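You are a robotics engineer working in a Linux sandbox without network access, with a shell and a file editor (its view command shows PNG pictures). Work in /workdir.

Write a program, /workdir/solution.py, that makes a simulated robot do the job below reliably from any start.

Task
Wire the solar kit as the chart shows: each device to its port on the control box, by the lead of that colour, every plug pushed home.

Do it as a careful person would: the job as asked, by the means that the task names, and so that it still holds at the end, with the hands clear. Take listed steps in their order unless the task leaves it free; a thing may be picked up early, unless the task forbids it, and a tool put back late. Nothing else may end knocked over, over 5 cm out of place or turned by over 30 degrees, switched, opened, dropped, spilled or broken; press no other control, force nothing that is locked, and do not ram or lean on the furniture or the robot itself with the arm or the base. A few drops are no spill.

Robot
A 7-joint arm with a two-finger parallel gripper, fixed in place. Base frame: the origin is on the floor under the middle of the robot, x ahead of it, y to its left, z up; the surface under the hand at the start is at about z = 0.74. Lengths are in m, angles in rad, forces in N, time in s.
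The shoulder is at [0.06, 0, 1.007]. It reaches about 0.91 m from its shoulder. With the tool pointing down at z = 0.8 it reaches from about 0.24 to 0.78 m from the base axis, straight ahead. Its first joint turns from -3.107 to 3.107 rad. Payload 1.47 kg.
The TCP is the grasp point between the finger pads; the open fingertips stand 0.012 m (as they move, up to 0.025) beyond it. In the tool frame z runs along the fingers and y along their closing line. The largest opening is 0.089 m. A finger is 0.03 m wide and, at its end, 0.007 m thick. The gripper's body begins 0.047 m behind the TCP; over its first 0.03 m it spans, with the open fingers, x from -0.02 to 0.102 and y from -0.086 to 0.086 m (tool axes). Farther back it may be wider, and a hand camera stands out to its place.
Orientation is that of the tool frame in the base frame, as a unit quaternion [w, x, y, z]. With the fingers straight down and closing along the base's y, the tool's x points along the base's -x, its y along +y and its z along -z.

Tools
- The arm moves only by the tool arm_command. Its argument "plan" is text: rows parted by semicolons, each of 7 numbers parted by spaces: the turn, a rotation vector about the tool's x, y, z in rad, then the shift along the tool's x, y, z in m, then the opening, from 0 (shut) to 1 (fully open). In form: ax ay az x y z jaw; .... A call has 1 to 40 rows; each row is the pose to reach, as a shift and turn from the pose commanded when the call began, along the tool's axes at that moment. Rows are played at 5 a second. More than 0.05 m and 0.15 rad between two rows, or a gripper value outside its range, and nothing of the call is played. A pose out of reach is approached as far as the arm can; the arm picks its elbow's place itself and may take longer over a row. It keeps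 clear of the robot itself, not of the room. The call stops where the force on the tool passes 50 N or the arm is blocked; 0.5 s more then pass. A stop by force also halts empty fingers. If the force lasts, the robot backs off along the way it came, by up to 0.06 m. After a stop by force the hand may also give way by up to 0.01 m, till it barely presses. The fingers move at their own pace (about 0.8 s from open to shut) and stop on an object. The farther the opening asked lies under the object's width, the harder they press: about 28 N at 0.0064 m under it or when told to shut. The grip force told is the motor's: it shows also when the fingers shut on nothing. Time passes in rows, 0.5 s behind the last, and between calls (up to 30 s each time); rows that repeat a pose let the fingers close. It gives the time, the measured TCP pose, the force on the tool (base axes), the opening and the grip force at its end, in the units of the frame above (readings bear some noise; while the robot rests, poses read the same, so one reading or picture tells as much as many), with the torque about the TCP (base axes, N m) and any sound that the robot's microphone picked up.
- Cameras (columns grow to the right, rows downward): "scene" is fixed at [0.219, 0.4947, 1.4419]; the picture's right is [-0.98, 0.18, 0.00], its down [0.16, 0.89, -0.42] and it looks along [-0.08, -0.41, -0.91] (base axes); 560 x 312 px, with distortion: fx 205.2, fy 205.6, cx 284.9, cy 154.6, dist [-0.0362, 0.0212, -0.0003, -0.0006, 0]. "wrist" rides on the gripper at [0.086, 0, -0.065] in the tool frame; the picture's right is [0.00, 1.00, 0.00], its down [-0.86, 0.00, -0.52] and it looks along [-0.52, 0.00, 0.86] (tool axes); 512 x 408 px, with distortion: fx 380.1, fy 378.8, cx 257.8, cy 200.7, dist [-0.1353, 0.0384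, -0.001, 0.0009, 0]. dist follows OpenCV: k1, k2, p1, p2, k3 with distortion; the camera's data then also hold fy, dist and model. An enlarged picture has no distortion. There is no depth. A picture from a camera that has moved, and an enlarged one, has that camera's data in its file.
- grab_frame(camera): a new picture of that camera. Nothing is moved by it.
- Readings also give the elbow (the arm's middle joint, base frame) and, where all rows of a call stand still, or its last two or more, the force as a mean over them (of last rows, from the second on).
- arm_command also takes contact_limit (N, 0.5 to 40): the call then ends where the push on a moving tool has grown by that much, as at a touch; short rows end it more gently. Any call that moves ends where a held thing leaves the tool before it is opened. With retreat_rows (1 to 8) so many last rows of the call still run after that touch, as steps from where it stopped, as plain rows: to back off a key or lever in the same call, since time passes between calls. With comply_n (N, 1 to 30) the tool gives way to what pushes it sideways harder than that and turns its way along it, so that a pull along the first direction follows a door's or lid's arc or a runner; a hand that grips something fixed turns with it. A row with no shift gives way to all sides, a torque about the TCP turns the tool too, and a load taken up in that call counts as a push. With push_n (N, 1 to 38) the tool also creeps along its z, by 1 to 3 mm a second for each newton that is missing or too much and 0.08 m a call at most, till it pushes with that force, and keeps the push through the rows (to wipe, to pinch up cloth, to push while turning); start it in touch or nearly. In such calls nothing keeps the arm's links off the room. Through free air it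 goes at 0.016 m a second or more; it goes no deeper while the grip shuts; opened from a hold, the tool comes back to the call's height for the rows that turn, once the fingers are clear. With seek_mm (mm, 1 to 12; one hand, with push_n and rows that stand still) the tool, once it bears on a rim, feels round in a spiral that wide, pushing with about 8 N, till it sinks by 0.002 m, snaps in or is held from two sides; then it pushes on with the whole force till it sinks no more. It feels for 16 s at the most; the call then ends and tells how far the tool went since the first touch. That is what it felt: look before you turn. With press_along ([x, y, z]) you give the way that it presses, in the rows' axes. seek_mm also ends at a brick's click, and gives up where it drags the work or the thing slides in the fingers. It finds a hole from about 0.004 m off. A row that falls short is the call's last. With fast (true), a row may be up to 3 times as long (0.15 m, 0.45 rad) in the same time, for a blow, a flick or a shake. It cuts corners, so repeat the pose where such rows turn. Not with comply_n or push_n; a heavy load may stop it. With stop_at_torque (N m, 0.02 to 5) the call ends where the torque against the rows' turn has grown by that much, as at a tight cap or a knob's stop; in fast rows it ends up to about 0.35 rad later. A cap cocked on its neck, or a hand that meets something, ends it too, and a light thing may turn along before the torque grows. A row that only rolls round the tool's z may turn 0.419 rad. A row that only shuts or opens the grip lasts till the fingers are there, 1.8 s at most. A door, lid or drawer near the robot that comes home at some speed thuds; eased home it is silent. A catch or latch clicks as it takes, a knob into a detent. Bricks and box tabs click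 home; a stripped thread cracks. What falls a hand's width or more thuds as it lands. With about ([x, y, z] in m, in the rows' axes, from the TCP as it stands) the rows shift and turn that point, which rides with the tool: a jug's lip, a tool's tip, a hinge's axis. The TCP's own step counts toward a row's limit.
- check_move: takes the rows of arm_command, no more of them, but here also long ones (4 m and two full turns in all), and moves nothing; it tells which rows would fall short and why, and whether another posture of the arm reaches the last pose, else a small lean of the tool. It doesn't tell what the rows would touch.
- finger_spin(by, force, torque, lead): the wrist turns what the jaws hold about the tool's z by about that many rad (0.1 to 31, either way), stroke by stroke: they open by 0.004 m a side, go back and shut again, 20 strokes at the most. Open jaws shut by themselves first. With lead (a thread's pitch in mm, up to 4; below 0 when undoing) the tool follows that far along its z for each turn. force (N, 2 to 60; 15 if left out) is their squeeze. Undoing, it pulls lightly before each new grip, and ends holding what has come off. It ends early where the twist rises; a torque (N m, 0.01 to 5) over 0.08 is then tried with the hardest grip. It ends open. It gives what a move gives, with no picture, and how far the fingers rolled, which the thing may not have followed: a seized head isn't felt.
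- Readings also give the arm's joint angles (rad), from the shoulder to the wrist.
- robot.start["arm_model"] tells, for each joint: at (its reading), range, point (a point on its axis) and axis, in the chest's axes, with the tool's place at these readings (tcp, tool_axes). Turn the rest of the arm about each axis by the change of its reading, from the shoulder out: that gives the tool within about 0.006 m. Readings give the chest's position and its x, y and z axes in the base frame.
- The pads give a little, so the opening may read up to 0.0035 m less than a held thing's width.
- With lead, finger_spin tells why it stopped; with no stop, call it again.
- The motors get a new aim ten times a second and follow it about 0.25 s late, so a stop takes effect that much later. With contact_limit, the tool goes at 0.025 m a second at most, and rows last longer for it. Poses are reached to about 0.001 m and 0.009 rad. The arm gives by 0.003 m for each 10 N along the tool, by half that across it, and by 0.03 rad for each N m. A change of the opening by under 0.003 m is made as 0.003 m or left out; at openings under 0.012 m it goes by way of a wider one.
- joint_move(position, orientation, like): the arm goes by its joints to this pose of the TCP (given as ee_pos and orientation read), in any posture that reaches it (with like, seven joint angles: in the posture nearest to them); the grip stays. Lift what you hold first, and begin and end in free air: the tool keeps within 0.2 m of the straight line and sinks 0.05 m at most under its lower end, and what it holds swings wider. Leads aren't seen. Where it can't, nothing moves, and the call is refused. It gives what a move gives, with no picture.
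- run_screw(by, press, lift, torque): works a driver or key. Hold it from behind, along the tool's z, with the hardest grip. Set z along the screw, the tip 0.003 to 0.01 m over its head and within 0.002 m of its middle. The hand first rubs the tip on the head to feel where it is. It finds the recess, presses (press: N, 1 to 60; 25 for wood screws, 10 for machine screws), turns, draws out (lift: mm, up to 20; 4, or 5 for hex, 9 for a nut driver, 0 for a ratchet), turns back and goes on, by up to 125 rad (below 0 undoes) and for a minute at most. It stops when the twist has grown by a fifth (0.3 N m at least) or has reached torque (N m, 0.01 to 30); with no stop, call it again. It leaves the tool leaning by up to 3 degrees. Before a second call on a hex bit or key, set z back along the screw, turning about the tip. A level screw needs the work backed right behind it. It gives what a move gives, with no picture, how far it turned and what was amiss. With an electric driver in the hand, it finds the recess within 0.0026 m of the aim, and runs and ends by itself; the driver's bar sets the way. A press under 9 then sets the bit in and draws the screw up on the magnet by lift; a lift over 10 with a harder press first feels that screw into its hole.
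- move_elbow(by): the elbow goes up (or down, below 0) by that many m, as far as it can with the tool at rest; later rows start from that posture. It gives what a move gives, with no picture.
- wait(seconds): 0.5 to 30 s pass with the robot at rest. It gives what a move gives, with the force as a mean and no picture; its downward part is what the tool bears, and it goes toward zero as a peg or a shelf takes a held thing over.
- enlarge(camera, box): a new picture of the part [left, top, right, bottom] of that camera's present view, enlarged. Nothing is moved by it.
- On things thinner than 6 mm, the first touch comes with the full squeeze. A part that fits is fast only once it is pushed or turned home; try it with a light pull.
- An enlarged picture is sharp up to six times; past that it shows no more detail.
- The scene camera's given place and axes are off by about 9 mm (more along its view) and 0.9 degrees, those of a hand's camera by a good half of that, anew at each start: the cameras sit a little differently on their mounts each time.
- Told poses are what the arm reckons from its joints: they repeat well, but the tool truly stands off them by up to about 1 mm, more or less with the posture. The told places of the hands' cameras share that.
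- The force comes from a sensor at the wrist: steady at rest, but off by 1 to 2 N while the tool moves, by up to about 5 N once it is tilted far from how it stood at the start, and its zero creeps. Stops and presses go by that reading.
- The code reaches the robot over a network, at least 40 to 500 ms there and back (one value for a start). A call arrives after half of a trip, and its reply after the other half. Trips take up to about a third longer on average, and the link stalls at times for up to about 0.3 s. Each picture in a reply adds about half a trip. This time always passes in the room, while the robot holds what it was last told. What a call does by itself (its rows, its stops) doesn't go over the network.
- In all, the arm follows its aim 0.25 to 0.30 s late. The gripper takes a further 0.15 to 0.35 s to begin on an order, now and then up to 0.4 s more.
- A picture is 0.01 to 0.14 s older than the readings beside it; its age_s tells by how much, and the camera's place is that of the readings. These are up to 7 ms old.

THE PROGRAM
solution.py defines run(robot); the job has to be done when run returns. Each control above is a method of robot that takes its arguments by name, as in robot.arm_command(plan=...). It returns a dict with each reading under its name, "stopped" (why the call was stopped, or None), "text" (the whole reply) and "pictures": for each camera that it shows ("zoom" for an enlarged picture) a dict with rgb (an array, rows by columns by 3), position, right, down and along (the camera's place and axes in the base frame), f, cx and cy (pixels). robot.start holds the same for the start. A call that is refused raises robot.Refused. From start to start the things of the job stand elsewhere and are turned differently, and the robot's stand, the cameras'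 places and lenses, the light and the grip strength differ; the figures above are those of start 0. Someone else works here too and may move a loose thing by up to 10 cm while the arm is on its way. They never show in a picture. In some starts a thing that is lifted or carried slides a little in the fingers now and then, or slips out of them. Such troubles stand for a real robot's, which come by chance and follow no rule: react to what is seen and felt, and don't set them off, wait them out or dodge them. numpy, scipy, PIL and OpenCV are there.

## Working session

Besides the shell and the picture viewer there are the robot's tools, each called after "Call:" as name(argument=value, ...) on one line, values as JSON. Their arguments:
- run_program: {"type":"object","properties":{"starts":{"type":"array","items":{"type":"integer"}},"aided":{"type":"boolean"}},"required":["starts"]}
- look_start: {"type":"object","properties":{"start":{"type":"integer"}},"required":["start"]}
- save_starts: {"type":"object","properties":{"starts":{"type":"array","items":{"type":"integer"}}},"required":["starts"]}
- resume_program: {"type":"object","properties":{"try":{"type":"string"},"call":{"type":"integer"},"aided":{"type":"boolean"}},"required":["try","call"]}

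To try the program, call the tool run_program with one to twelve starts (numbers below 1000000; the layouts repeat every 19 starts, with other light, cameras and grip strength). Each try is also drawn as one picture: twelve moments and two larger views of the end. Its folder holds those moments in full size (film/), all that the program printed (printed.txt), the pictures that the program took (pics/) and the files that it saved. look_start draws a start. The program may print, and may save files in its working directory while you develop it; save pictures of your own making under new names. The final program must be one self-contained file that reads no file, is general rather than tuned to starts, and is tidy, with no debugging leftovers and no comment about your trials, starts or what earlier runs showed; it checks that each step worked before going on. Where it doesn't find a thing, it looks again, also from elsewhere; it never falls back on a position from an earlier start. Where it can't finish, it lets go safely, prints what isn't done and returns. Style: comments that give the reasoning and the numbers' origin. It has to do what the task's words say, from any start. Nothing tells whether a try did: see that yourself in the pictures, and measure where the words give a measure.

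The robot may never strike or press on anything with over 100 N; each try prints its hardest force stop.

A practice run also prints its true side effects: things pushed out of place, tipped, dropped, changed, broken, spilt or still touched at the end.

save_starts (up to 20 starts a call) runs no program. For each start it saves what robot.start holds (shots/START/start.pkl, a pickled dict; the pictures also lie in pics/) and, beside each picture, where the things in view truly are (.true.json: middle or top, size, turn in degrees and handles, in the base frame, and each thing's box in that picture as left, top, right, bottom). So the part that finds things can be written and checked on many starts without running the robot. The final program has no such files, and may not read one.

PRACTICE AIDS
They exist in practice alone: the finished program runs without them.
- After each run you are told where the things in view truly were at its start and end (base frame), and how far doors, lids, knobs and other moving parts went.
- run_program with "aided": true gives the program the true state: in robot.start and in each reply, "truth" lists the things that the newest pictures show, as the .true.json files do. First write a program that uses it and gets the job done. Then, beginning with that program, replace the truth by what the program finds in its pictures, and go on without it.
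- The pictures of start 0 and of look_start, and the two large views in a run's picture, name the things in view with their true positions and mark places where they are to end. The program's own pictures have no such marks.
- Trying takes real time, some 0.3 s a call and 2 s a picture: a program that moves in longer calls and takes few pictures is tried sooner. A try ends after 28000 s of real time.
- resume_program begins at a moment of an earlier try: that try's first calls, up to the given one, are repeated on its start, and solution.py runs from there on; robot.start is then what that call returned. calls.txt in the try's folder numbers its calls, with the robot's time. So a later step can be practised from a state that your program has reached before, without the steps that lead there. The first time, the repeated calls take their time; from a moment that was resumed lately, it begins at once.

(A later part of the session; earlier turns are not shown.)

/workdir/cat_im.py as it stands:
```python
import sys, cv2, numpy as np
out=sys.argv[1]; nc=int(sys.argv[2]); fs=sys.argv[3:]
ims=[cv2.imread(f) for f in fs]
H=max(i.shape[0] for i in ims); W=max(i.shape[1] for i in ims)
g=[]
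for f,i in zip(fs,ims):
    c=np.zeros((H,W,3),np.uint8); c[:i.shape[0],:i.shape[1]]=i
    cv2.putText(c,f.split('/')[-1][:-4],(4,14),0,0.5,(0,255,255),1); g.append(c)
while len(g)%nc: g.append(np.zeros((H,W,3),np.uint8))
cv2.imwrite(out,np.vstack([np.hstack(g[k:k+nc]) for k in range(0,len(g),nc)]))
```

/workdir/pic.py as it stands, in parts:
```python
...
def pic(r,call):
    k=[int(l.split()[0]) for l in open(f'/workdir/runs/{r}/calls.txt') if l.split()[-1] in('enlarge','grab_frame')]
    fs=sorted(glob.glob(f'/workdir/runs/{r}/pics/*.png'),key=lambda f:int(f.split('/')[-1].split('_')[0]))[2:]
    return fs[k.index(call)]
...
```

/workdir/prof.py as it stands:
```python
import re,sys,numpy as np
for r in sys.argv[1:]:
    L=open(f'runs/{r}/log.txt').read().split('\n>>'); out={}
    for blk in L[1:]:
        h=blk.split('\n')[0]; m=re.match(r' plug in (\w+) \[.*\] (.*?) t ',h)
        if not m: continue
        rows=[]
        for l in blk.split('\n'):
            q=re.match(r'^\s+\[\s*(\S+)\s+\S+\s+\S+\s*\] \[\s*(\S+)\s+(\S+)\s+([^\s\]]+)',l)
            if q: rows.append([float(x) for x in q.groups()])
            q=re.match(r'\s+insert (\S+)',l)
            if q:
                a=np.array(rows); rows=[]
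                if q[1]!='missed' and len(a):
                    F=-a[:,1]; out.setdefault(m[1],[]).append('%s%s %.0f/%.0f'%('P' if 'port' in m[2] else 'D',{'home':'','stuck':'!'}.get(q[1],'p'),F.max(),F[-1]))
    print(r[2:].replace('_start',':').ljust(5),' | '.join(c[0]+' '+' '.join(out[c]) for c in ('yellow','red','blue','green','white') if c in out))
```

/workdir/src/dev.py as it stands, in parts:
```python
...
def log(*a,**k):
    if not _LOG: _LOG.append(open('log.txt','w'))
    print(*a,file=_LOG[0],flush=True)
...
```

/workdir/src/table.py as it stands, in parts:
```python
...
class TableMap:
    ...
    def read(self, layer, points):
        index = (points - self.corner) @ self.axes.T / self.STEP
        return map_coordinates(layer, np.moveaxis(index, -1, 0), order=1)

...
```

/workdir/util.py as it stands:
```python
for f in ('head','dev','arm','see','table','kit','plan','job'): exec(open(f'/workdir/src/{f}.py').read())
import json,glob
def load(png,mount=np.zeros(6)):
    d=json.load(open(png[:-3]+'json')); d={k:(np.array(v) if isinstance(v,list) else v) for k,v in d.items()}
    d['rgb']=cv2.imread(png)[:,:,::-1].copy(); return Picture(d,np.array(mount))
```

```bash
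cd /workdir && cp -r src src_030 && python3 sm.py 030_start39 030_start50 030_start25 030_start27 030_start29; python3 prof.py 030_start39 030_start40 030_start50 030_start25 030_start27 030_start29
```

```text
== 030_start39
30 body g(-10,10): STOP(stopped in row 3: the held thing left the to); 45 rake g(-5,8):; 61 IN w(-7,-17)USB: home F12; 100 IN w(-23,-34)radio: home F19; 140 IN b(-26,9)LAMP 2: home F11; 179 IN b(-18,-29)tube: home F26; 222 body y(-17,-5):; 242 IN g(-9,6)FAN: home F18; 285 IN g(-17,-34)fan: home F16; 323 IN y(-20,-6)SOLAR: stuck F28; 382 IN y(-13,27)SOLAR: home F14; 422 body y(-9,24):; 441 body y(-12,23):; 460 cord y(-10,25):; 480 IN y(-13,25)panel: home F20; 522 drag r(-26,-16):; 531 drag r(-25,-15): STOP(force) STOP(force); 553 IN r(-27,-18)LAMP 1: home F8; 591 body r(-16,28):; 610 IN r(-19,29)round: home F20 | check radio -0.002279994884035 | check tube lamp -0.00152589944 | check USB port -0.002250559264 | check FAN port -0.002300317380 | check round lamp -0.0025279992; END [] real 2557
== 030_start50
36 IN w(-13,-18)USB: home F11; 76 IN w(-12,-31)radio: home F18; 115 rake g(-5,14): STOP(force) low6.9; 130 rake g(-5,14): STOP(force) low7.1; 145 cord g(-5,14):; 167 IN g(-18,-8)FAN: home F11; 206 IN g(-12,-31)fan: home F8; 241 IN r(-28,-9)LAMP 1: missed F11 missed F11 home F8 REF; 314 rake r(-5,27): REF REF REF; 333 IN r(-9,27)round: home F11; 370 IN b(-22,10)LAMP 2: stuck F21; 420 IN b(-19,-30)LAMP 2: home F10; 456 body b(-14,-27): low6.1; 474 IN b(-17,-28)tube: home F22; 515 IN y(-16,8)SOLAR: home F12; 552 drag y(-12,26):; 571 IN y(-11,16)panel: home F14 | check radio -0.005102273599710 | check tube lamp -0.00580084104 | check USB port -0.005353985803 | check FAN port -0.002179531898 | check solar panel 0.0021407907; END [] real 2167
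== 030_start25
28 rake w(-7,-23):; 45 IN w(-10,-24)USB: home F12; 86 IN w(-14,-34)radio: mis home F13; 123 IN g(-7,14)FAN: home F12; 161 body g(-12,-34):; 179 IN g(-15,-34)fan: home F12; 214 IN y(-14,-8)SOLAR: home F11; 251 IN y(-9,33)panel: REF home F14; 290 IN b(-16,20)LAMP 2: home F12; 329 body b(-13,-34):; 347 IN b(-15,-32)tube: stuck F19 pressed-missed F11; 392 IN r(-23,-22)LAMP 1: home F14; 431 body r(-13,29):; 449 IN r(-16,29)round: home F19 | check radio -0.004005323334811 | check round lamp -0.0021022282; END [] real 1909
== 030_start27
29 IN g(-10,4)FAN: home F12; 68 IN g(-13,-34)fan: home F18; 110 IN w(-21,-19)USB: home F11; 150 IN w(-11,-31)radio: mis home F12; 188 IN y(-17,-8)SOLAR: home F13; 227 IN y(-16,28)panel: stuck F22 pressed-missed F11; 284 IN r(-25,-24)LAMP 1: home F10; 321 body r(-12,27):; 339 IN r(-15,28)round: home F9; 376 IN b(-27,7)LAMP 2: home F14; 415 body b(-7,-25):; 434 body b(-10,-31): low10.2; 449 drag b(-10,-32): op2.9; 467 IN b(-8,-21)tube: home F18 | check radio -0.002721454624006 | check tube lamp -0.00160743680 | check round lamp -0.0022552982; END [] real 1990
== 030_start29
30 IN b(-23,0)LAMP 2: home F9; 67 IN b(-14,-28)tube: home F27; 112 IN y(-6,-6)SOLAR: home F12; 152 IN y(-15,27)panel: home F17; 192 IN g(-9,1)FAN: STOP(force) low3.1; 208 IN g(-9,1)FAN: op2.9; 226 IN w(-14,-19)USB: home F11; 265 IN w(-17,-36)radio: home F14; 304 body g(-9,1): STOP(stopped in row 1: the held thing left the to); 321 cord g(-9,1):; 343 IN g(-17,29)FAN: home F8; 381 IN g(-8,-21)fan: stuck F26 pressed-missed F12; 431 IN r(-26,-14)LAMP 1: home F10; 469 IN r(-14,32)round: STOP(stopped in row 1: the held thing left the to); 487 IN r(-15,31)round: home F10 | check radio -0.002532506377050 | check desk fan 0.0023649413324 | check USB port -0.001787512991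 | check round lamp -0.0017360539 NOTE press desk fan | check round lamp -0.0015078149 NOTE press desk fan pressed-missed F11 | check radio -0.002640597831433 | check round lamp -0.0016176797; END [] real 2061
0:39  y P! 28/25 P 14/14 D 20/14 | r P 8/8 D 20/18 | b P 11/11 D 26/17 | g P 18/17 D 16/14 | w P 12/8 D 19/14
0:40  y P 13/13 D 18/12 | b P 22/17 D 15/14 | g P 9/7 D 15/15 | w P! 30/26
0:50  y P 12/12 D 14/14 | r P 8/8 D 11/11 | b P! 21/20 P 10/10 D 22/16 | g P 11/11 D 8/8 | w P 11/9 D 18/12
0:25  y P 11/11 D 14/9 | r P 14/12 D 19/16 | b P 12/11 D! 19/19 Dp 11/11 | g P 12/11 D 12/12 | w P 12/12 D 13/10
0:27  y P 13/13 D! 22/21 Dp 11/11 | r P 10/10 D 9/9 | b P 14/13 D 18/18 | g P 12/12 D 18/16 | w P 11/8 D 12/10
0:29  y P 12/12 D 17/14 | r P 10/10 D 10/10 Dp 11/11 | b P 9/6 D 27/17 | g P 8/8 D! 26/26 Dp 12/12 | w P 11/11 D 14/9
```

```bash
cd /workdir && python3 sm.py 030_start40; grep -h inhand runs/030_*/log.txt | awk '{printf "%s %s %s %s | ", $2,$3,$4,$6} END{print ""}'
```

```text
== 030_start40
27 IN g(-10,3)FAN: home F9
64 IN g(-22,-32)fan: home F15
99 IN y(-19,1)SOLAR: home F13
138 IN y(-14,30)panel: home F18
177 IN b(-25,11)LAMP 2: home F22
218 body b(-19,-31): low6.8
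236 IN b(-23,-29)tube: home F15
272 IN w(-10,-7)USB: stuck F30
336 body w(-19,-25):
356 body w(-24,-2): op11.1 NOTE tip
374 body w(-26,-3): op11.1 NOTE tip
392 cord w(-25,-3): op2.7
413 body w(-25,8): op11.1 NOTE tip
431 cord w(-25,8): op2.7
452 body w(-23,6):
472 body w(-11,18): op10.7 NOTE tip
491 cord w(-11,17): op2.7
513 body w(-25,12): op11.1 NOTE tip
531 body w(-27,13): op11.1 NOTE tip STOP(force)
549 body w(-15,32):
570 body w(-27,4): op11.1 NOTE tip
588 body w(-29,5): op10.7 NOTE tip
606 cord w(-28,3): op2.7
627 body w(-23,9):
647 body w(-21,3): op11.1 NOTE tip
665 cord w(-21,5): op2.7
686 body w(-21,9):
706 body w(-13,32): op19.9 NOTE tip
725 cord w(-14,31): op2.7
747 body w(-25,15): op10.7 NOTE tip
765 body w(-27,16): op11.1 NOTE tip
783 cord w(-15,32):
805 body w(-32,29): op1.7
819 cord w(-32,29): op2.3 STOP(force) STOP(force)
843 body w(-14,22): low7.5 op19.5
864 body w(-20,4): op11.1 NOTE tip
END ['LAMP 1 port', 'USB port', 'round lamp', 'radio'] real 3749
TIMES {'joint_move': (175, 334), 'grab_frame': (110, 61), 'arm_command': (431, 1266), 'enlarge': (35, 22), 'arm_command+cl': (122, 1771), 'wait': (18, 81)}
12.6 -6.1 0.00 0.36 | 16.0 -7.6 0.01 0.52 | 2.4 -1.5 0.06 0.28 | 1.3 -1.4 -0.03 0.25 | -2.0 0.5 0.07 0.23 | 2.3 -1.9 0.04 0.16 | 1.3 -1.9 0.02 0.19 | 13.3 -3.2 0.05 0.35 | 0.5 -0.9 0.01 0.14 | 0.2 -1.0 0.00 0.21 | -1.1 0.8 0.11 0.19 | -3.1 -0.6 0.02 0.29 | 10.7 -4.8 0.05 0.32 | 14.2 -4.3 0.20 0.47 | -4.8 1.2 0.03 0.19 | -5.3 1.8 0.04 0.17 | -6.1 3.0 0.01 0.24 | -6.8 2.3 0.04 0.19 | -4.8 0.5 -0.00 0.23 | -4.2 2.0 0.09 0.34 | -1.7 0.6 0.12 0.14 | -2.4 -0.1 0.02 0.27 | -6.2 2.4 0.07 0.15 | -2.8 0.8 0.01 0.22 | 16.7 -7.5 0.08 0.18 | 15.6 -8.5 0.00 0.35 | 7.2 -4.0 -0.01 0.26 | 0.1 -0.1 0.11 0.28 | -1.9 0.4 0.01 0.17 | -3.9 1.5 0.09 0.18 | 6.3 -3.4 0.01 0.36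 | 4.7 -2.5 0.04 0.44 | -0.6 -0.8 0.03 0.15 | 1.2 -1.9 -0.00 0.24 | 0.2 -0.1 0.07 0.19 | 0.3 -0.8 0.08 0.23 | -4.2 0.4 0.04 0.18 | -4.3 2.1 0.09 0.18 | -3.2 1.3 0.01 0.13 | -1.5 0.3 0.03 0.12 | -3.3 2.3 0.11 0.15 | 1.0 -0.7 0.00 0.27 | -3.0 1.2 0.05 0.24 | -7.6 3.1 0.00 0.21 | -4.3 1.9 0.05 0.18 | 1.5 -0.5 0.00 0.29 | -1.3 1.0 0.06 0.29 | 4.0 3.5 0.03 0.34 | 14.2 -7.2 0.12 0.21 | 12.4 -6.6 0.02 0.43 | 5.7 -6.6 -0.04 0.36 | 5.3 -5.0 -0.10 0.40 | 12.9 -6.4 -0.01 0.32 | 2.9 -3.6 0.00 0.39 | 11.8 -9.2 -0.07 0.32 | 9.9 -8.3 -0.04 0.30 | 9.2 -6.5 -0.07 0.34 | 0.8 -1.9 -0.00 0.32 | 7.0 -6.8 -0.01 0.36 | 
```

```bash
cd /workdir && awk '/^>> plug in blue.*tube/{p=1} /^>> plug in red/{p=0} p' runs/030_start25/log.txt | cut -c1-110 | head -70; grep check runs/030_start25/log.txt
```

```text
>> plug in blue [-0.1501 -0.3217] tube lamp t 727.0 call 347 real 1316
    fit [-0.0008  0.002   0.0172] mismatch 0.29 call 351
      stop: stopped in row 7: the force on the tool changed by as much as was aske [0.0007 0.0008 0.0033] [-0.
    lowered 0.0003 [-0.6 -0.2  0.7]
    opening 0.0125
  measure tube lamp [('0.98', 'pale', array([ 0.0003, -0.0007,  0.    ]))]
    fit [ 0.0133 -0.0032  0.0531] mismatch 0.35 call 359
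    inhand 13.3 -3.2 0.05 mis 0.35
       [ 0.7  0.  -0.3] [0. 0. 0.] [0. 0.]
       [ 2.1 -0.5  0.8] [0.1 0.3 0. ] [0. 0.]
       [ 3.8 -0.2 -0.2] [-0.2  0.2  0.2] [0. 0.]
       [ 4.   0.6 -1. ] [-3.3  0.5  0.8] [0. 0.]
       [ 4.   0.5 -1.4] [-6.7  0.9  0.2] [0. 0.]
       [ 4.   0.4 -1.5] [-7.6  0.5 -1. ] [0. 0.]
       [ 3.9  0.3 -0.6] [-10.3   0.7  -0.4] [0.05 0.  ]
       [ 7.  -0.2  3.6] [-4.9  0.7  1.7] [0.   0.04]
       [ 7.  -0.3  3.3] [-14.4   0.2   9.8] [0.   0.04]
       [8.  0.  1.7] [-19.2   0.3  13.5] [-0.05  0.  ]
    insert stuck end [-8.2  0.2  2.4] aim [ 0.     -0.0004  0.0014] call 371
       [-2.4 -0.5 -2. ] [0. 0. 0.] [0. 0.]
       [-2.1 -0.5 -0.8] [-2.4 -0.8  0.3] [0. 0.]
       [-1.4 -0.1  0.2] [-4.8 -0.4  0.8] [0. 0.]
       [-1.3  0.   0.2] [-9.3 -0.8  2.4] [0. 0.]
       [-1.3  0.1 -0.1] [-9.3 -0.6  2.2] [0. 0.]
       [-1.3  0.2 -0.2] [-9.3 -0.6  2.6] [0. 0.]
       [-1.3  0.4 -0.5] [-10.9   0.2   3. ] [0. 0.]
    insert pressed-missed opening 0.0029 call 382
   red 2 [(-0.235, -0.224, 1.5, 1.41), (-0.19, -0.229, 1.5, 1.41)]
    landing [-0.17  0.32] swing 2.8 part 1.0
check radio -0.00400532333481135
check desk fan 0.00038920490771919433
check tube lamp 7.06574978202477e-05
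check USB port -0.0012790015228489303
check FAN port 0.0003512957792136003
check LAMP 2 port -0.0006815920074679864
check LAMP 1 port 0.00020725727630817713
check SOLAR port -9.566445567397375e-06
check round lamp -0.0021022282833345093
check solar panel 0.0005938435035075369
```

```bash
cd /workdir && cat pic.py | head -30; ls runs/030_start25/pics | tail -32 | tr '\n' ' '; ls runs/030_start25/pics | grep -E '^3[45678].*png' | tr '\n' ' '
```

```text
import sys,glob
def pic(r,call):
    k=[int(l.split()[0]) for l in open(f'/workdir/runs/{r}/calls.txt') if l.split()[-1] in('enlarge','grab_frame')]
    fs=sorted(glob.glob(f'/workdir/runs/{r}/pics/*.png'),key=lambda f:int(f.split('/')[-1].split('_')[0]))[2:]
    return fs[k.index(call)]
if __name__=='__main__':
    import subprocess
    subprocess.run(['python3','/workdir/cat_im.py','/workdir/v/a.png',sys.argv[1]]+[pic(a.split(':')[0],int(c)) for a in sys.argv[2:] for c in a.split(':')[1].split(',')])
493_wrist.json 493_wrist.png 495_wrist.json 495_wrist.png 498_wrist.json 498_wrist.png 502_zoom.json 502_zoom.png 509_zoom.json 509_zoom.png 510_zoom.json 510_zoom.png 535_zoom.json 535_zoom.png 537_zoom.json 537_zoom.png 539_zoom.json 539_zoom.png 542_zoom.json 542_zoom.png 544_zoom.json 544_zoom.png 546_zoom.json 546_zoom.png 549_zoom.json 549_zoom.png 551_zoom.json 551_zoom.png 554_zoom.json 554_zoom.png 557_zoom.json 557_zoom.png 345_zoom.png 346_zoom.png 368_wrist.png 370_wrist.png 372_wrist.png 387_wrist.png 389_wrist.png 
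```

```bash
cd /workdir && python3 pic.py 2 030_start25:358,359 030_start25:491,493 2>&1 | tail -3; grep -E 'enlarge' runs/030_start25/calls.txt | tail -14 | awk '{print $1}' | tr '\n' ' '; grep -n 'fit.*call 4[89]\|fit.*call 50' runs/030_start25/log.txt | head -4
```

```text
    return fs[k.index(call)]
              ~~~~~~~^^^^^^
ValueError: 359 is not in list
405 452 459 460 484 486 488 491 493 495 498 500 503 505 40:    fit [ 0.0005 -0.0019  0.0151] mismatch 0.21 call 49
320:    fit [-0.004   0.0006] mismatch 0.07 call 485
322:    fit [0.0004 0.0001] mismatch 0.10 call 487
324:    fit [ 0.0001 -0.0005] mismatch 0.11 call 489
```

```bash
cd /workdir && grep -E 'enlarge' runs/030_start25/calls.txt | awk '{print $1}' | tr '\n' ' ' | cut -c 100-300;
```

```text
350 357 358 394 404 405 452 459 460 484 486 488 491 493 495 498 500 503 505 
```

```bash
cd /workdir && python3 pic.py 2 030_start25:357,358,488,405
```

```text
(no output)
```

View /workdir/v/a.png

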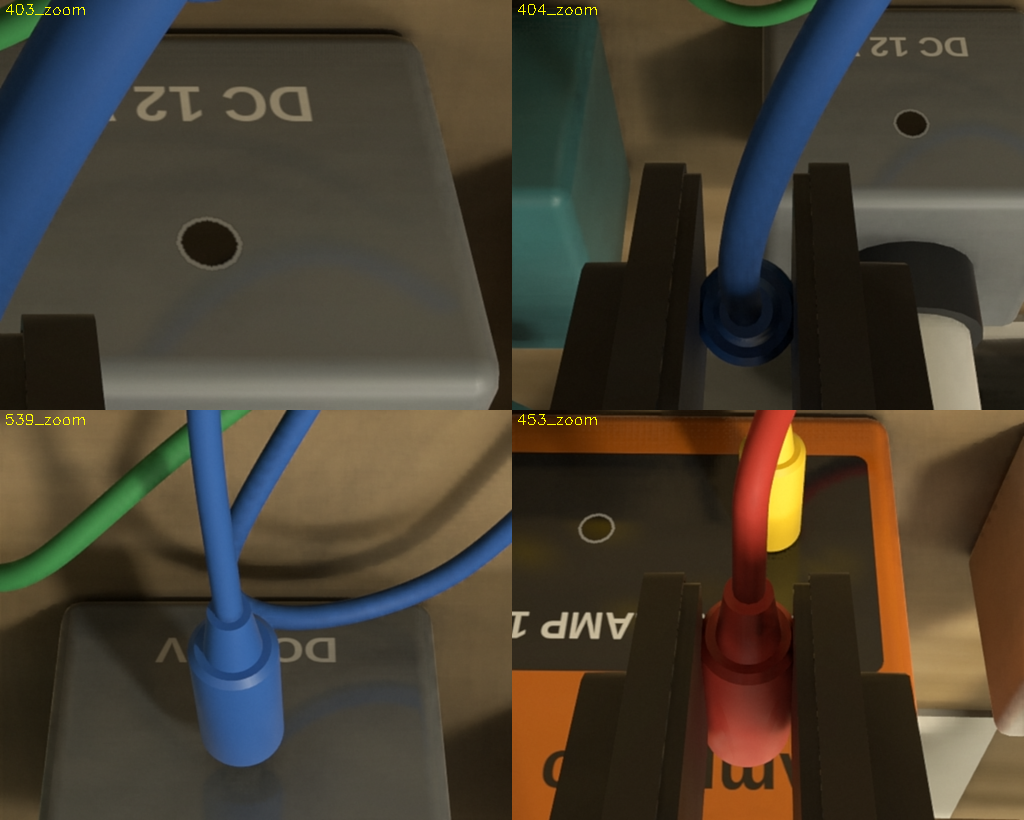

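```bash
cd /workdir && awk '/^>> plug in yellow.*panel/{p=1} /^>> plug in red/{p=0} p' runs/030_start27/log.txt | cut -c1-100 | sed 's/  */ /g' | head -44; echo; awk '/^>> plug in green.*fan/{p=1} /^>> plug in red/{p=0} p' runs/030_start29/log.txt | cut -c1-100 | sed 's/  */ /g'| head -40
```

```text
>> plug in yellow [-0.1552 0.279 ] solar panel t 469.3 call 227 real 849
 fit [ 0.0004 -0.0006 0.0046] mismatch 0.08 call 231
 stop: stopped in row 7: the force on the tool changed by as much as was aske [0.0005 0.0007 0.
 lowered -0.0000 [0.2 0.6 0.3]
 opening 0.0133
 measure solar panel [('0.96', 'dark', array([ 0. , -0.0004, 0. ]))]
 fit [-0.0053 0.0018 0.0382] mismatch 0.17 call 240
 inhand -5.3 1.8 0.04 mis 0.17
 [-0.1 0.1 0.2] [0. 0. 0.] [0. 0.]
 [ 1.8 -0.1 0.1] [0.1 0.2 0. ] [0. 0.]
 [3.9 0.7 0.3] [ 0.1 0.1 -0.3] [0. 0.]
 [5. 0.2 0.2] [-2.1 0.9 0.1] [0. 0.]
 [ 5.9 -0.2 -0.4] [-4.1 0. 0.2] [0. 0.]
 [ 6.3 -0.3 -0.7] [-6. -0.9 0.6] [0. 0.]
 [ 6.9 0.3 -1. ] [-7.5 -1.3 0.7] [0. 0.]
 [ 7.7 0.6 -0.9] [-8.1 -1. -0.3] [0.05 0. ]
 [ 7.9 0.7 -0.8] [-10.4 -0.8 -0.6] [0.05 0. ]
 [ 8.1 0.6 -0.8] [-12. -1.1 -1.1] [0. 0.04]
 [ 8.5 0.6 -0.5] [-12.8 -0.1 -1. ] [-0.05 0. ]
 [9. 0.8 1.3] [-14.6 -1. 0.8] [ 0. -0.04]
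 [9.4 0.9 0.9] [-16.9 -0.9 1.1] [0.05 0. ]
 [10.5 1.1 -1.4] [-17.9 0.1 1. ] [0. 0.04]
 [11. 0.7 -0.9] [-18.2 1.6 -0.5] [0. 0.04]
 [12.8 0.3 0.5] [-19. 0.9 -0.2] [-0.05 0. ]
 [13.2 0.6 0.6] [-21.1 0.4 2. ] [-0.05 0. ]
 [14.3 -0.5 -1. ] [-21.8 0.4 1.2] [ 0. -0.04]
 [16.1 -0.5 -0.5] [-21.1 -0.3 -0.1] [ 0. -0.04]
 insert stuck end [1.2 1.1 2. ] aim [0. 0.0005 0.0014] call 261
 HEARD : snap 262
 [ 5.1 -2.8 -0.5] [0. 0. 0.] [0. 0.]
 [ 5. -1.9 -0.3] [-3.4 -3.8 0. ] [0. 0.]
 [ 4.7 0.4 -0.7] [-5.2 -5.4 0. ] [0. 0.]
 [ 4.6 2. -0.6] [-8.5 -4.2 0.2] [0. 0.]
 [ 4.6 2.5 -0.4] [-9.3 -2.3 0.1] [0. 0.]
 [4.6 1.6 0.8] [-7.5 1.4 -3.4] [0. 0.]
 [4.6 1.2 1.4] [-10.5 0.4 -1.4] [0. 0.]
 [4.6 0.9 1.6] [-10.4 1.2 0.4] [0. 0.]
 [4.5 0.6 1.2] [-10.9 0.9 1.6] [0. 0.]
 insert pressed-missed opening 0.0073 call 274
 red 2 [(-0.245, -0.24, 1.5, 1.43), (-0.205, -0.243, 1.6, 1.43)]
 blue 2 [(-0.274, 0.074, -1.6, 1.4), (-0.23, 0.073, -1.5, 1.4)]
 landing [-0.16 0.32] swing 2.7 part 1.0

>> plug in green [-0.085 -0.2073] desk fan t 765.4 call 381 real 1450
 fit [-0.0004 0.0017 0.0156] mismatch 0.10 call 385
 stop: stopped in row 7: the force on the tool changed by as much as was aske [0.0005 0.0006 0.
 lowered 0.0004 [-0.3 0. -0.1]
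 opening 0.0127
 measure desk fan [('0.88', 'teal', array([0.0001, 0.0007, 0. ]))]
 fit [ 0.0001 -0.0001 0.1102] mismatch 0.28 call 393
 inhand 0.1 -0.1 0.11 mis 0.28
 [-0.2 0.2 -0.1] [0. 0. 0.] [0. 0.]
 [ 2.2 -0. -0.2] [-0.2 0.2 -0.2] [0. 0.]
 [ 4.1 -1. 0.2] [ 0.3 0.5 -0.1] [0. 0.]
 [ 5.8 1. -0.2] [-0.2 0.2 0.2] [0. 0.]
 [ 6.7 0. -0.7] [-1.9 1.1 0. ] [0. 0.]
 [ 7.6 -0.2 0.2] [-4.6 1.4 0.4] [0. 0.]
 [ 7.8 -0.4 -0.1] [-8.6 1.3 2.8] [0. 0.]
 [ 9.3 -0.3 0.5] [-7. 0.8 1.9] [0.05 0. ]
 [ 9.7 -0.5 0.2] [-10.9 0.7 3.9] [0.05 0. ]
 [10.9 -0.4 -0.6] [-11.8 -0.6 3.6] [0. 0.04]
 [11.1 -0.4 -1.1] [-13.9 -0.6 2.6] [0. 0.04]
 [11.4 -0.4 -1.4] [-17. -0.1 1.5] [-0.05 0. ]
 [11.7 -0.2 -2. ] [-18.7 -0.5 0.5] [ 0. -0.04]
 [11.7 0.4 -2.8] [-18.5 0. -6.3] [0.05 0. ]
 [12. 0.3 -2.3] [-20.6 0.6 -7.8] [0. 0.04]
 [13.1 -0.4 -1.2] [-21.6 -0.1 -8.7] [-0.05 0. ]
 [13.5 -0.3 -0.6] [-23.9 -0.6 -9.5] [-0.05 0. ]
 [13.5 -0.8 -0.9] [-24.4 -2.5 -10.5] [ 0. -0.04]
 [13.9 0.4 -1.4] [-26. -0.5 -11.8] [0.05 0. ]
 insert stuck end [0.2 0.5 1.8] aim [ 0. -0. 0.0011] call 414
 [5. 0.8 4.3] [0. 0. 0.] [0. 0.]
 [4.8 0.4 2.5] [-7.2 1.3 7.5] [0. 0.]
 [4.8 0.2 1.5] [-12.5 1.3 13.1] [0. 0.]
 insert pressed-missed opening 0.0048 call 421
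 red 2 [(-0.258, -0.135, 1.5, 1.42), (-0.192, -0.155, 1.4, 1.4)]
 landing [-0.16 0.32] swing 2.9 part 1.0
```

```bash
cd /workdir && f(){ awk -v a="$2" '$0 ~ a && !done {p=1} p{print} p&&/insert/{p=0;done=1}' runs/$1/log.txt | grep -E '^ +\[|insert' | sed 's/  */ /g;s/\[ /[/g' | cut -c1-90 | tail -n +4; echo; }; f 030_start40 '^>> plug in white'; f 030_start39 '^>> plug in yellow'; f 030_start50 '^>> plug in blue'
```

```text
 [5.2 -0.5 -1.4] [-1.5 0.3 -1.7] [0. 0.]
 [5.7 -0.4 -1.3] [-3.2 -0.1 -4.9] [0. 0.]
 [6.7 -0. -1.3] [-5.4 -1. -5.9] [0. 0.]
 [7.3 0.3 -0.8] [-6.4 -0.7 -5.2] [0. 0.]
 [7.4 0.4 -0.4] [-9. -0.1 -5.4] [0. 0.]
 [9.2 0.4 0.3] [-11.9 0.6 -4. ] [0.05 0. ]
 [9.5 0.4 0.6] [-14. 1.4 -2.2] [0.05 0. ]
 [11.6 -1. 1.1] [-14.7 1. -0.9] [0. 0.04]
 [11.7 -1.3 1.7] [-21.3 -0.8 4.4] [0. 0.04]
 [12.9 -1.7 2.1] [-25.9 -3. 9.8] [-0.05 0. ]
 [13. -1.3 2.4] [-30.2 -3.6 14.7] [-0.05 0. ]
 [13.4 -0.1 1.6] [-28.4 -4.7 14.9] [0. -0.04]
 [14.7 0.4 0.5] [-23.5 -3.1 13.5] [0.05 0. ]
 [14.9 0.9 0.1] [-28.3 -2.6 16.3] [0.05 0. ]
 [15.4 1.3 -0.6] [-24.1 -0.1 15.5] [0. 0.04]
 [15.7 0.9 -0.3] [-23.3 -0.3 14.4] [-0.05 0. ]
 [16.7 1.1 -1.2] [-25.5 -0.1 12.1] [0. -0.04]
 insert stuck end [1.6 -0. -1.8] aim [0. 0.0001 0.0011] call 309

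 [5.2 -0.1 -0.2] [-0.5 -0.1 0.2] [0. 0.]
 [6. -0.2 -0.8] [-3. 0.3 0.3] [0. 0.]
 [6.6 -0.2 -1.1] [-4.5 -0.6 -0.7] [0. 0.]
 [6.8 -0.2 -1. ] [-5.1 0.5 -0.9] [0. 0.]
 [7.7 -0.1 -0.2] [-8.5 -0.4 -0.9] [0. 0.]
 [8.9 0.1 0. ] [-10.1 -1.4 0. ] [0. 0.]
 [9.4 0.3 0.4] [-13.3 -1.4 2.3] [0. 0.]
 [9.5 0.5 -0.3] [-14.5 -1.2 3.2] [0.05 0. ]
 [10.5 0.7 -0.3] [-15. -0.1 1.6] [0. 0.04]
 [10.8 0.7 -0.3] [-19. 0.2 3.3] [0. 0.04]
 [11.8 0.7 -0.3] [-19.6 0. 3.8] [-0.05 0. ]
 [12.4 0.8 0.1] [-22.1 1.1 4.8] [-0.05 0. ]
 [13.2 1.1 0.6] [-23.7 2.2 6. ] [-0.05 0. ]
 [13.7 1. 0.8] [-25.7 2.8 8.1] [-0.05 0. ]
 [15.8 0.9 0.1] [-22.9 4. 6.3] [0. -0.04]
 [16. 0.5 0.5] [-26.2 3.8 9. ] [0. -0.04]
 [16.9 0.4 0.2] [-25.9 4.5 8.6] [0.05 0. ]
 [17. -0.2 0.8] [-27.6 3.5 11.1] [0.05 0. ]
 [17.6 -0.7 0.9] [-25.3 3.6 11.7] [0. 0.04]
 insert stuck end [2.7 0.8 -3.9] aim [0. 0.0002 0.0013] call 361

 [3.8 -0.2 -0.6] [-4.2 -1.1 1.1] [0. 0.]
 [4.1 0.1 -1.2] [-6.6 -0.3 1. ] [0. 0.]
 [4.1 0.1 -1.1] [-8.2 -1.6 0.3] [0. 0.]
 [4.7 0.2 -0.2] [-7.7 -0.3 -0.7] [0.05 0. ]
 [5. 0.1 -0.1] [-8.6 0.3 -0.2] [0.05 0. ]
 [5.5 -0.5 -0.3] [-8.8 -0.5 -0.5] [0. 0.04]
 [6.1 -0.3 -0.3] [-10.4 -1.1 -0.1] [-0.05 0. ]
 [6.4 -0.1 -0.2] [-13.9 -1. 1.9] [-0.05 0. ]
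 [7.3 0.7 -0.5] [-17.4 0.2 2.3] [0. -0.04]
 [7.4 0.5 -0.5] [-19. 0.7 2.6] [0. -0.04]
 [7.9 0.1 -0.7] [-20.7 0.4 2.3] [0.05 0. ]
 [9.8 0.1 -1.1] [-20.4 0.9 0.8] [0. 0.04]
 insert stuck end [-5.1 -2.3 -0.9] aim [0. -0.0005 0.0023] call 401
```

```bash
cd /workdir && cat maps.py; ls runs/030_start40/map_* | sed 's/.*map_//;s/.png//' | tr '\n' ' '; grep -E "^   white" runs/030_start40/log.txt | sed -n 8,16p
```

```text
import sys,glob,cv2,numpy as np
# maps.py run first count [cols]
fs=sorted(glob.glob(f'/workdir/runs/{sys.argv[1]}/map_*.png'),key=lambda f:int(f.split('_')[-1][:-4]))[int(sys.argv[2]):][:int(sys.argv[3])]; nc=int(sys.argv[4]) if len(sys.argv)>4 else 3
g=[]
for f in fs:
    i=cv2.resize(cv2.imread(f)[:,40:960],None,fx=0.6,fy=0.6,interpolation=cv2.INTER_AREA); cv2.putText(i,f.split('_')[-1][:-4],(4,16),0,0.55,(0,255,255),1); i[-1]=90; i[:,-1]=90; g.append(i)
while len(g)%nc: g.append(g[0]*0)
cv2.imwrite('/workdir/v/a.png',np.vstack([np.hstack(g[k:k+nc]) for k in range(0,len(g),nc)]))
027 064 099 138 177 218 236 272 336 356 374 392 413 431 452 472 491 513 531 549 570 588 606 627 647 665 686 706 725 747 765 783 805 819 843 864    white 2 [(-0.142, -0.06, 1.3, 1.44), (-0.097, -0.067, 1.2, 1.43)]
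   white 2 [(-0.19, -0.251, -1.1, 1.44), (-0.133, -0.065, 0.7, 1.33)]
   white 2 [(-0.141, 0.315, 1.6, 1.29), (-0.244, -0.019, -1.2, 1.11)]
   white 2 [(-0.261, -0.027, -1.2, 1.15), (-0.145, 0.317, 1.6, 1.13)]
   white 2 [(-0.144, 0.315, 1.5, 1.13), (-0.247, -0.026, -1.1, 1.12)]
   white 2 [(-0.137, 0.306, 0.7, 1.36), (-0.246, 0.082, -1.7, 1.09)]
   white 2 [(-0.137, 0.306, 0.7, 1.37), (-0.254, 0.082, -1.7, 1.1)]
   white 2 [(-0.226, 0.056, -2.0, 1.42), (-0.161, 0.316, 1.9, 1.11)]
   white 2 [(-0.107, -0.056, -2.3, 1.38), (-0.105, 0.182, 2.4, 1.09)]
```

```bash
cd /workdir && python3 maps.py 030_start40 7 12 3; awk '/^>> move by body white.*call 356/{p=1} /^>> .*call 392/{p=0} p' runs/030_start40/log.txt | cut -c1-150
```

```text
>> move by body white [-0.2445 -0.0194]  t 692.4 call 356 real 1550
    lowered 0.0034 [-0.8  1.  -0.1]
    opening 0.0111
NOTE tip
   red 2 [(-0.14, -0.113, 1.4, 1.39), (-0.195, -0.12, 2.1, 1.03)]
   white 2 [(-0.261, -0.027, -1.2, 1.15), (-0.145, 0.317, 1.6, 1.13)]
    landing [-0.23  0.01] swing -3.8 part 1.0
>> move by body white [-0.2613 -0.027 ]  t 728.3 call 374 real 1585
    lowered 0.0045 [-1.1  1.2 -0.3]
    opening 0.0111
NOTE tip
   red 2 [(-0.141, -0.114, 1.4, 1.4), (-0.196, -0.12, 2.1, 1.04)]
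   white 2 [(-0.144, 0.315, 1.5, 1.13), (-0.247, -0.026, -1.1, 1.12)]
    landing [-0.24  0.01] swing -3.8 part 1.0
```

View /workdir/v/a.png

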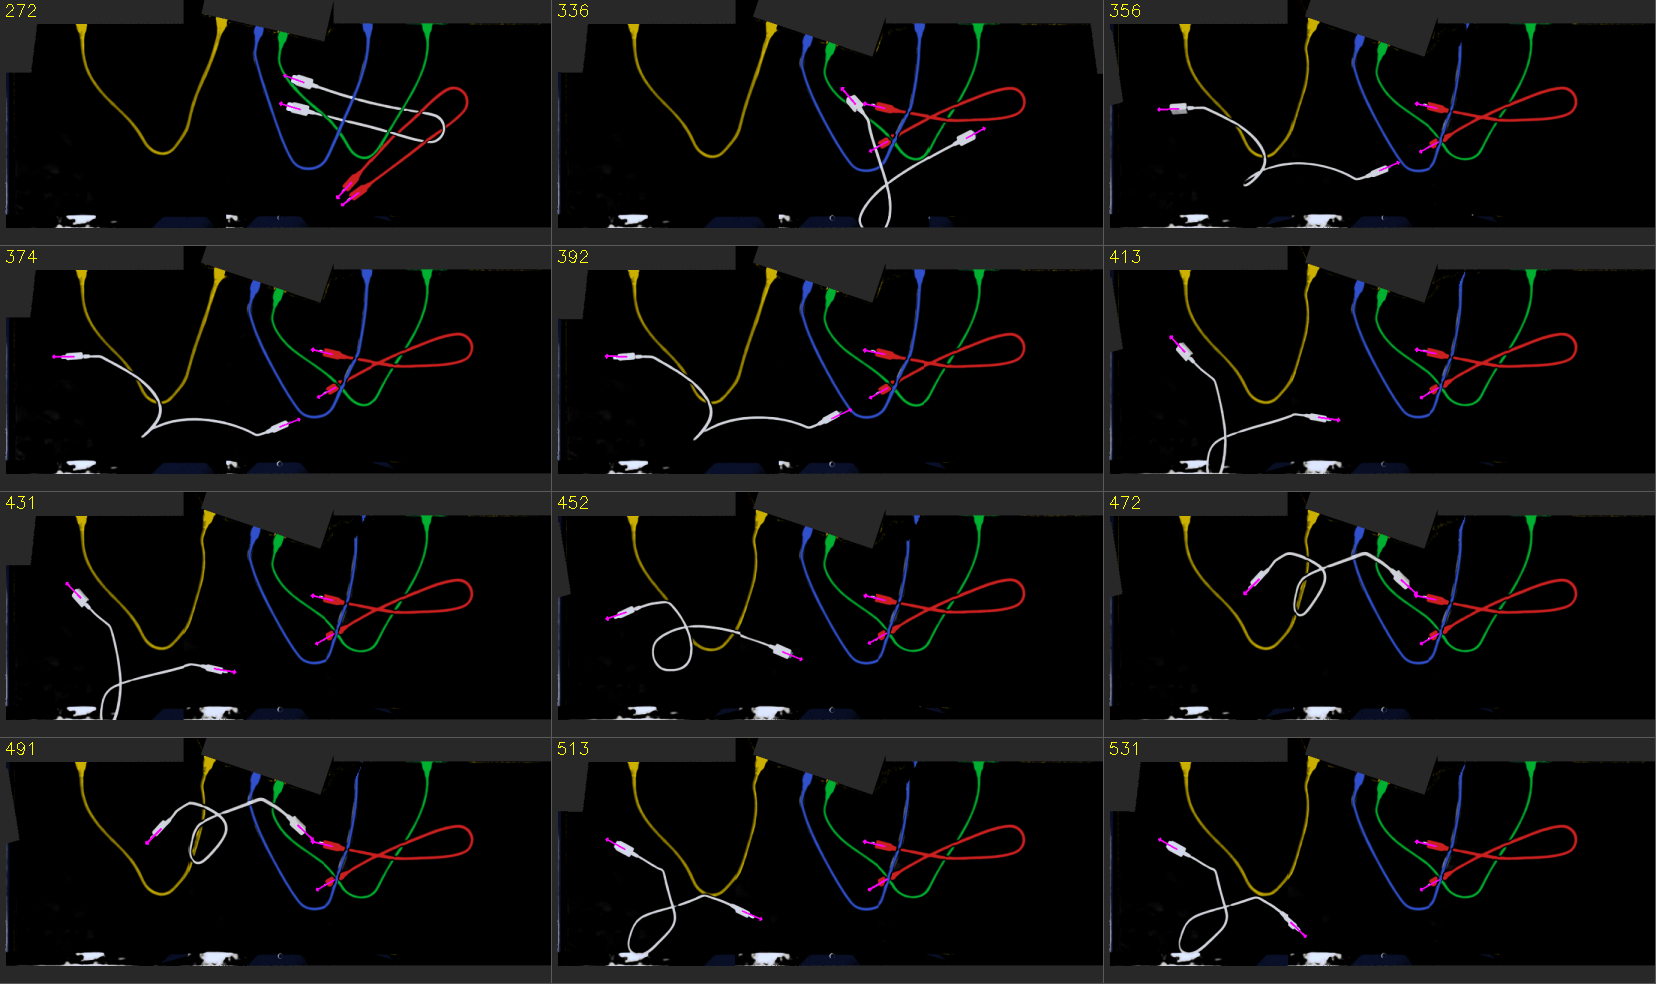

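```bash
cd /workdir && cat ex22.py; head -c 300 m0.py; echo; cat t16.py | head -30; grep -n "stop:" runs/030_start40/log.txt | grep -v "changed by as much" | cut -c1-170; grep -n "force" runs/030_start40/calls.txt | head -3; sed -n 388,396p runs/030_start29/calls.txt | cut -c1-100
```

```text
def run(robot):
    robot.start.update(MODEL0); robot=counted(robot); arm=Arm(robot); arm.jaw=0
    yaw=0.5636; R=tool(yaw,LEAN); inward=heading(yaw); A=turn(UP*yaw); start=p0=arm.p.copy()
    h=firm_hold('white',np.zeros(3),yaw); lever=inward*0.032-UP*(h.p[2]-TABLE-0.0055); local=R.T@lever
    arm.play([(start,R)]*2); zero=arm.force; zt=np.array(arm.reply['ft_torque']); out=[]
    def state():
        f=arm.force-zero; pin=arm.p+arm.R@local-lever
        return f,-f@inward,(pin-p0)@inward
    def go(rv,want):
        nonlocal start
        f,push,gone=state(); down=np.clip(push-7,0,12)
        if push>2: start=start+np.clip((f+push*inward-UP*down)*0.00015,-0.0005,0.0005)
        R1=turn(A@np.array(rv,float))@R
        arm.play([(start+inward*(gone+np.clip((want-push)*0.0004,-0.001,0.0018))+lever-R1@local,R1)]*2)
        f,push,gone=state(); t=(np.array(arm.reply['ft_torque'])-zt-np.cross(arm.R@local,f))@A
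        if push>9: out.append('%s%.1f:%.0f,%.0f,%.0f t%s'%(''.join('%+d'%(v*100) for v in rv)+' ' if any(rv) else '',gone*1e3,push,(f@A)[1],f[2],','.join('%.0f'%(v*100) for v in t)))
        return arm.snaps or gone>0.017
    for _ in range(12):
        if go((0,0,0),20) or state()[1]>17: break
    for rv in ((0,.05,0),(0,.1,0),(0,0,0),(0,-.05,0),(0,-.1,0),(0,0,0),(.05,0,0),(.1,0,0),(0,0,0),(-.05,0,0),(-.1,0,0),(0,0,0),(0,0,.05),(0,0,0),(0,0,-.05),(0,0,0)):
        if go(rv,20): break
    print(' | '.join(out),'snaps',arm.snaps)
    probe(type('J',(),dict(arm=arm)),'end','white'); print(open('log.txt').read()[-90:])
MODEL0={'arm_model': {'at': [1.25559, -0.88401, -0.89815, 2.14082, -0.65293, 1.63502, -2.607], 'range': [[-3.05433, 3.05433], [-2.02458, 2.05949], [-3.05433, 3.05433], [-0.05236, 3.15905], [-3.05433, 3.05433], [-1.65806, 3.10669], [-3.05433, 3.05433]], 'point': [[0.06, 0.0, 0.0], [0.06, 0.0, 0.0], [
exec(open('util.py').read())
import pickle,sys,time
log=print
class Rb: pass
def restore(f):
    S=pickle.load(open(f,'rb')); r=Rb(); r.start=dict(S['start'],ft_force=[0,0,0],text=''); job=Job.__new__(Job); job.arm=Arm(r); job.arm.q=S['q']
    e=Rb(); e.arm=job.arm; job.eye=e; k=job.kit=Kit(e); k.origin,k.yaw=S['origin'],S['yaw']; k.set_box(S['box'],S['box_yaw']); job.arm.gap=k.gap
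    for s,(p,y,f) in zip(k.sockets,S['sockets']): s.place,s.yaw,s.filled=p,y,f
    M=job.table=TableMap(k.origin,k.yaw,k.is_open); job.tried=S['tried']; job.refused=[]
    for c,v in S['layers'].items(): a=cv2.imdecode(v,0)/np.float32(255); M.layers[c][:len(a)]=a
    return job
if __name__=='__main__':
  for f in sys.argv[1:]:
    job=restore(f); plan=Planner(job.kit,job.table); print(f)
    for c in TINTS:
        ss=job.open_sockets(c)
        for p in job.table.plugs(c)[:len(ss)]:
            t=time.time(); print(c,np.round(job.kit.uv(p.middle),2),job.table.covers(p),'free',plan.lies_free(p),end=' ')
            w=plan.hoist_to(p,*ss); print('  NONE' if not w else '',end=''); print('%.1f'%(time.time()-t)) if not w else None
426:      stop: stopped in row 3: the force on the tool passed its limit at 63 N (the  [-0.0003  0.0002  0.0061] [-2.1  0.8  1.8]
388 778.4 s arm_command
389 779.9 s arm_command
390 788.3 s arm_command
391 790.5 s arm_command
392 790.6 s enlarge
393 790.8 s enlarge
394 794.8 s arm_command
395 795.6 s arm_command
396 796.7 s arm_command
```

```bash
cd /workdir && cat > t20.py <<'E'
import sys,glob,re,json,cv2,numpy as np
from pic import pic
# montage of in-hand pictures
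tiles=[]
for r in sys.argv[1:]:
    calls=[(int(l.split()[0]),l.split()[-1]) for l in open(f'runs/{r}/calls.txt')]
    en=[c for c,n in calls if n=='enlarge']
    L=open(f'runs/{r}/log.txt').read().split('\n'); ref=0
    for i,l in enumerate(L):
        if 'REFUSED' in l: ref+=1
        if 'inhand' in l:
            c=int(L[i-1].split('call')[1])-ref
            c=min(en,key=lambda e:abs(e-c))
            im=cv2.imread(pic(r,c)); im=cv2.resize(im[60:400,130:390],None,fx=0.55,fy=0.55,interpolation=cv2.INTER_AREA)
            cv2.putText(im,'%s:%d'%(r[-2:],c),(2,12),0,0.42,(0,255,255),1); tiles.append(im)
while len(tiles)%12: tiles.append(tiles[0]*0)
cv2.imwrite('v/a.png',np.vstack([np.hstack(tiles[k:k+12]) for k in range(0,len(tiles),12)]))
E
python3 t20.py 030_start39 030_start40 030_start50 030_start25 030_start27 030_start29
```

```text
(no output)
```

View /workdir/v/a.png

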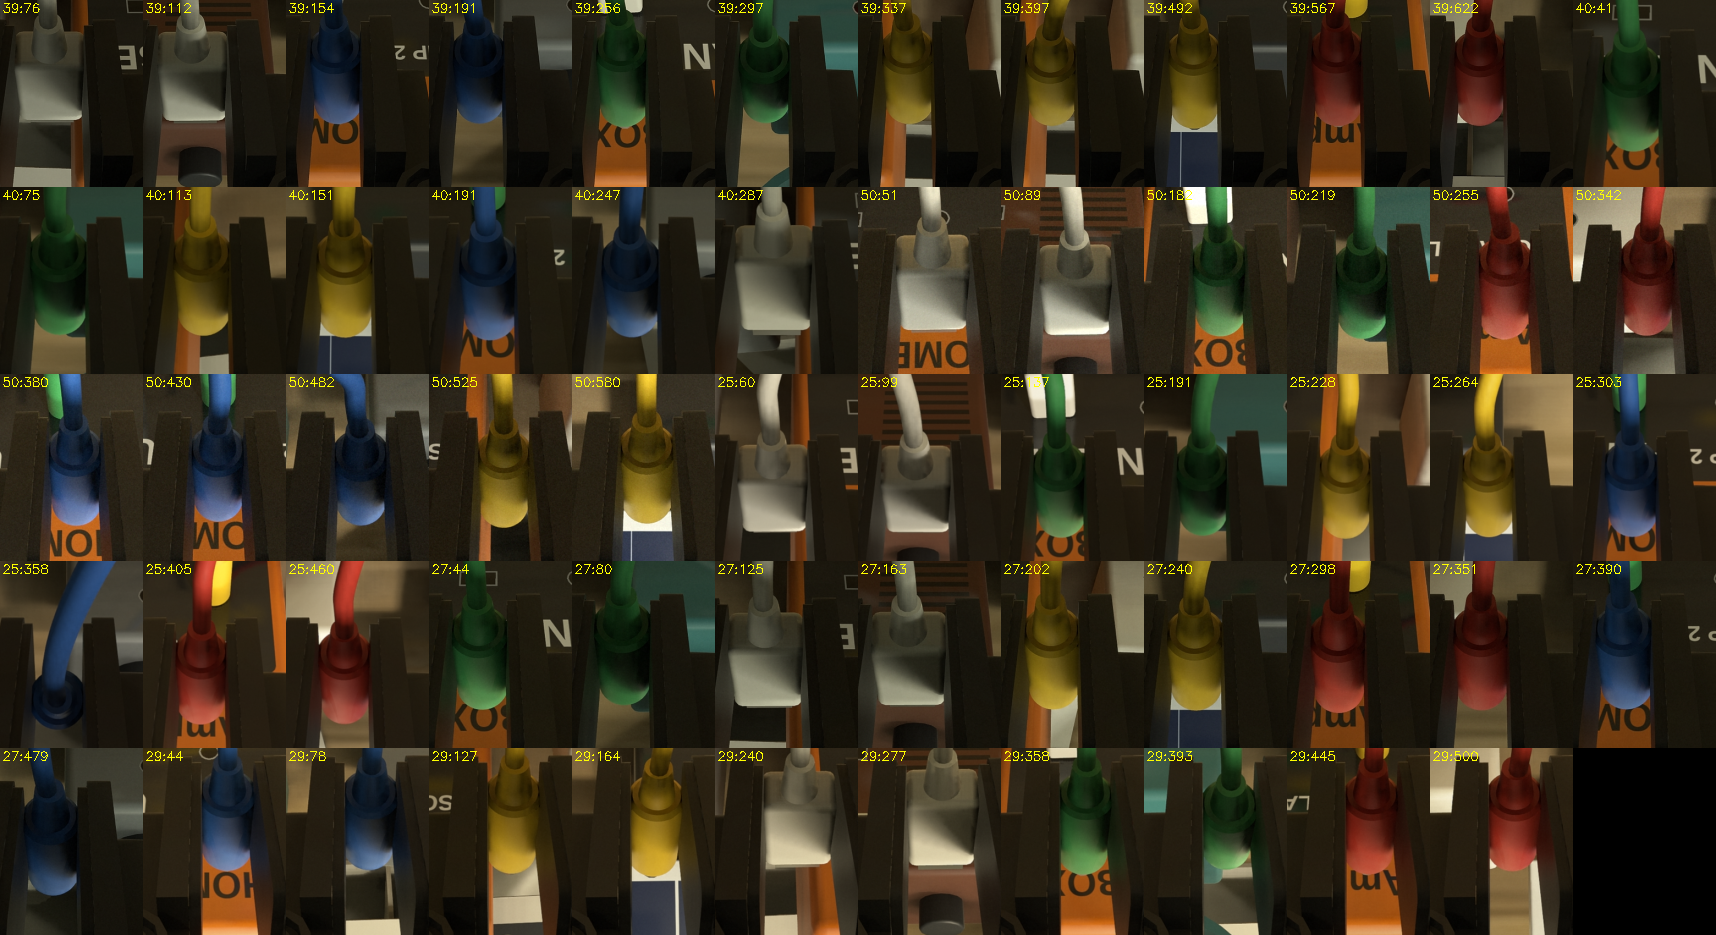

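```bash
cd /workdir && sed -n 418,430p runs/030_start40/log.txt | cut -c1-150; grep enlarge runs/030_start29/calls.txt | awk '{print $1}' | tr '\n' ' ' | cut -c 90-170;  grep enlarge runs/030_start40/calls.txt | awk '{print $1}' | tr '\n' ' ' | cut -c 80-170; python3 pic.py 3 030_start25:350 030_start29:385 030_start40:276
```

```text
    opening 0.0017
   red 2 [(-0.14, -0.114, 1.3, 1.28), (-0.196, -0.118, 2.1, 1.09)]
   white 2 [(-0.158, 0.317, 1.2, 1.42), (-0.323, 0.289, 1.7, 1.18)]
    landing [-0.24  0.01] swing -0.4 part 1.0
>> move by cord white [-0.3231  0.2885]  t 1939.7 call 819 real 3459
      stop: stopped in row 7: the force on the tool changed by as much as was aske [0.0007 0.0002 0.0035] [-1.4  0.8  1.2]
    lowered 0.0005 [-1.4  0.8  1.2]
    opening 0.0023
      stop: stopped in row 3: the force on the tool passed its limit at 63 N (the  [-0.0003  0.0002  0.0061] [-2.1  0.8  1.8]
      stop: stopped in row 1: the force on the tool changed by as much as was aske [-0.0004  0.0004  0.0048] [-2.   0.9  1.8]
      stop: stopped in row 1: the force on the tool changed by as much as was aske [-0.0003  0.0007  0.0048] [-2.1  0.9  1.9]
      stop: stopped in row 1: the force on the tool changed by as much as was aske [-0.0004  0.0009  0.0047] [-2.   0.7  1.8]
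      stop: stopped in row 3: the force on the tool changed by as much as was aske [ 0.0001 -0.0004  0.0158] [-1.8  0.9  2.1]
76 277 347 357 358 385 392 393 434 444 445 473 491 499 500 522 524 526 529 531 53
 246 247 276 286 287 878 880 883 885 887 890 
```

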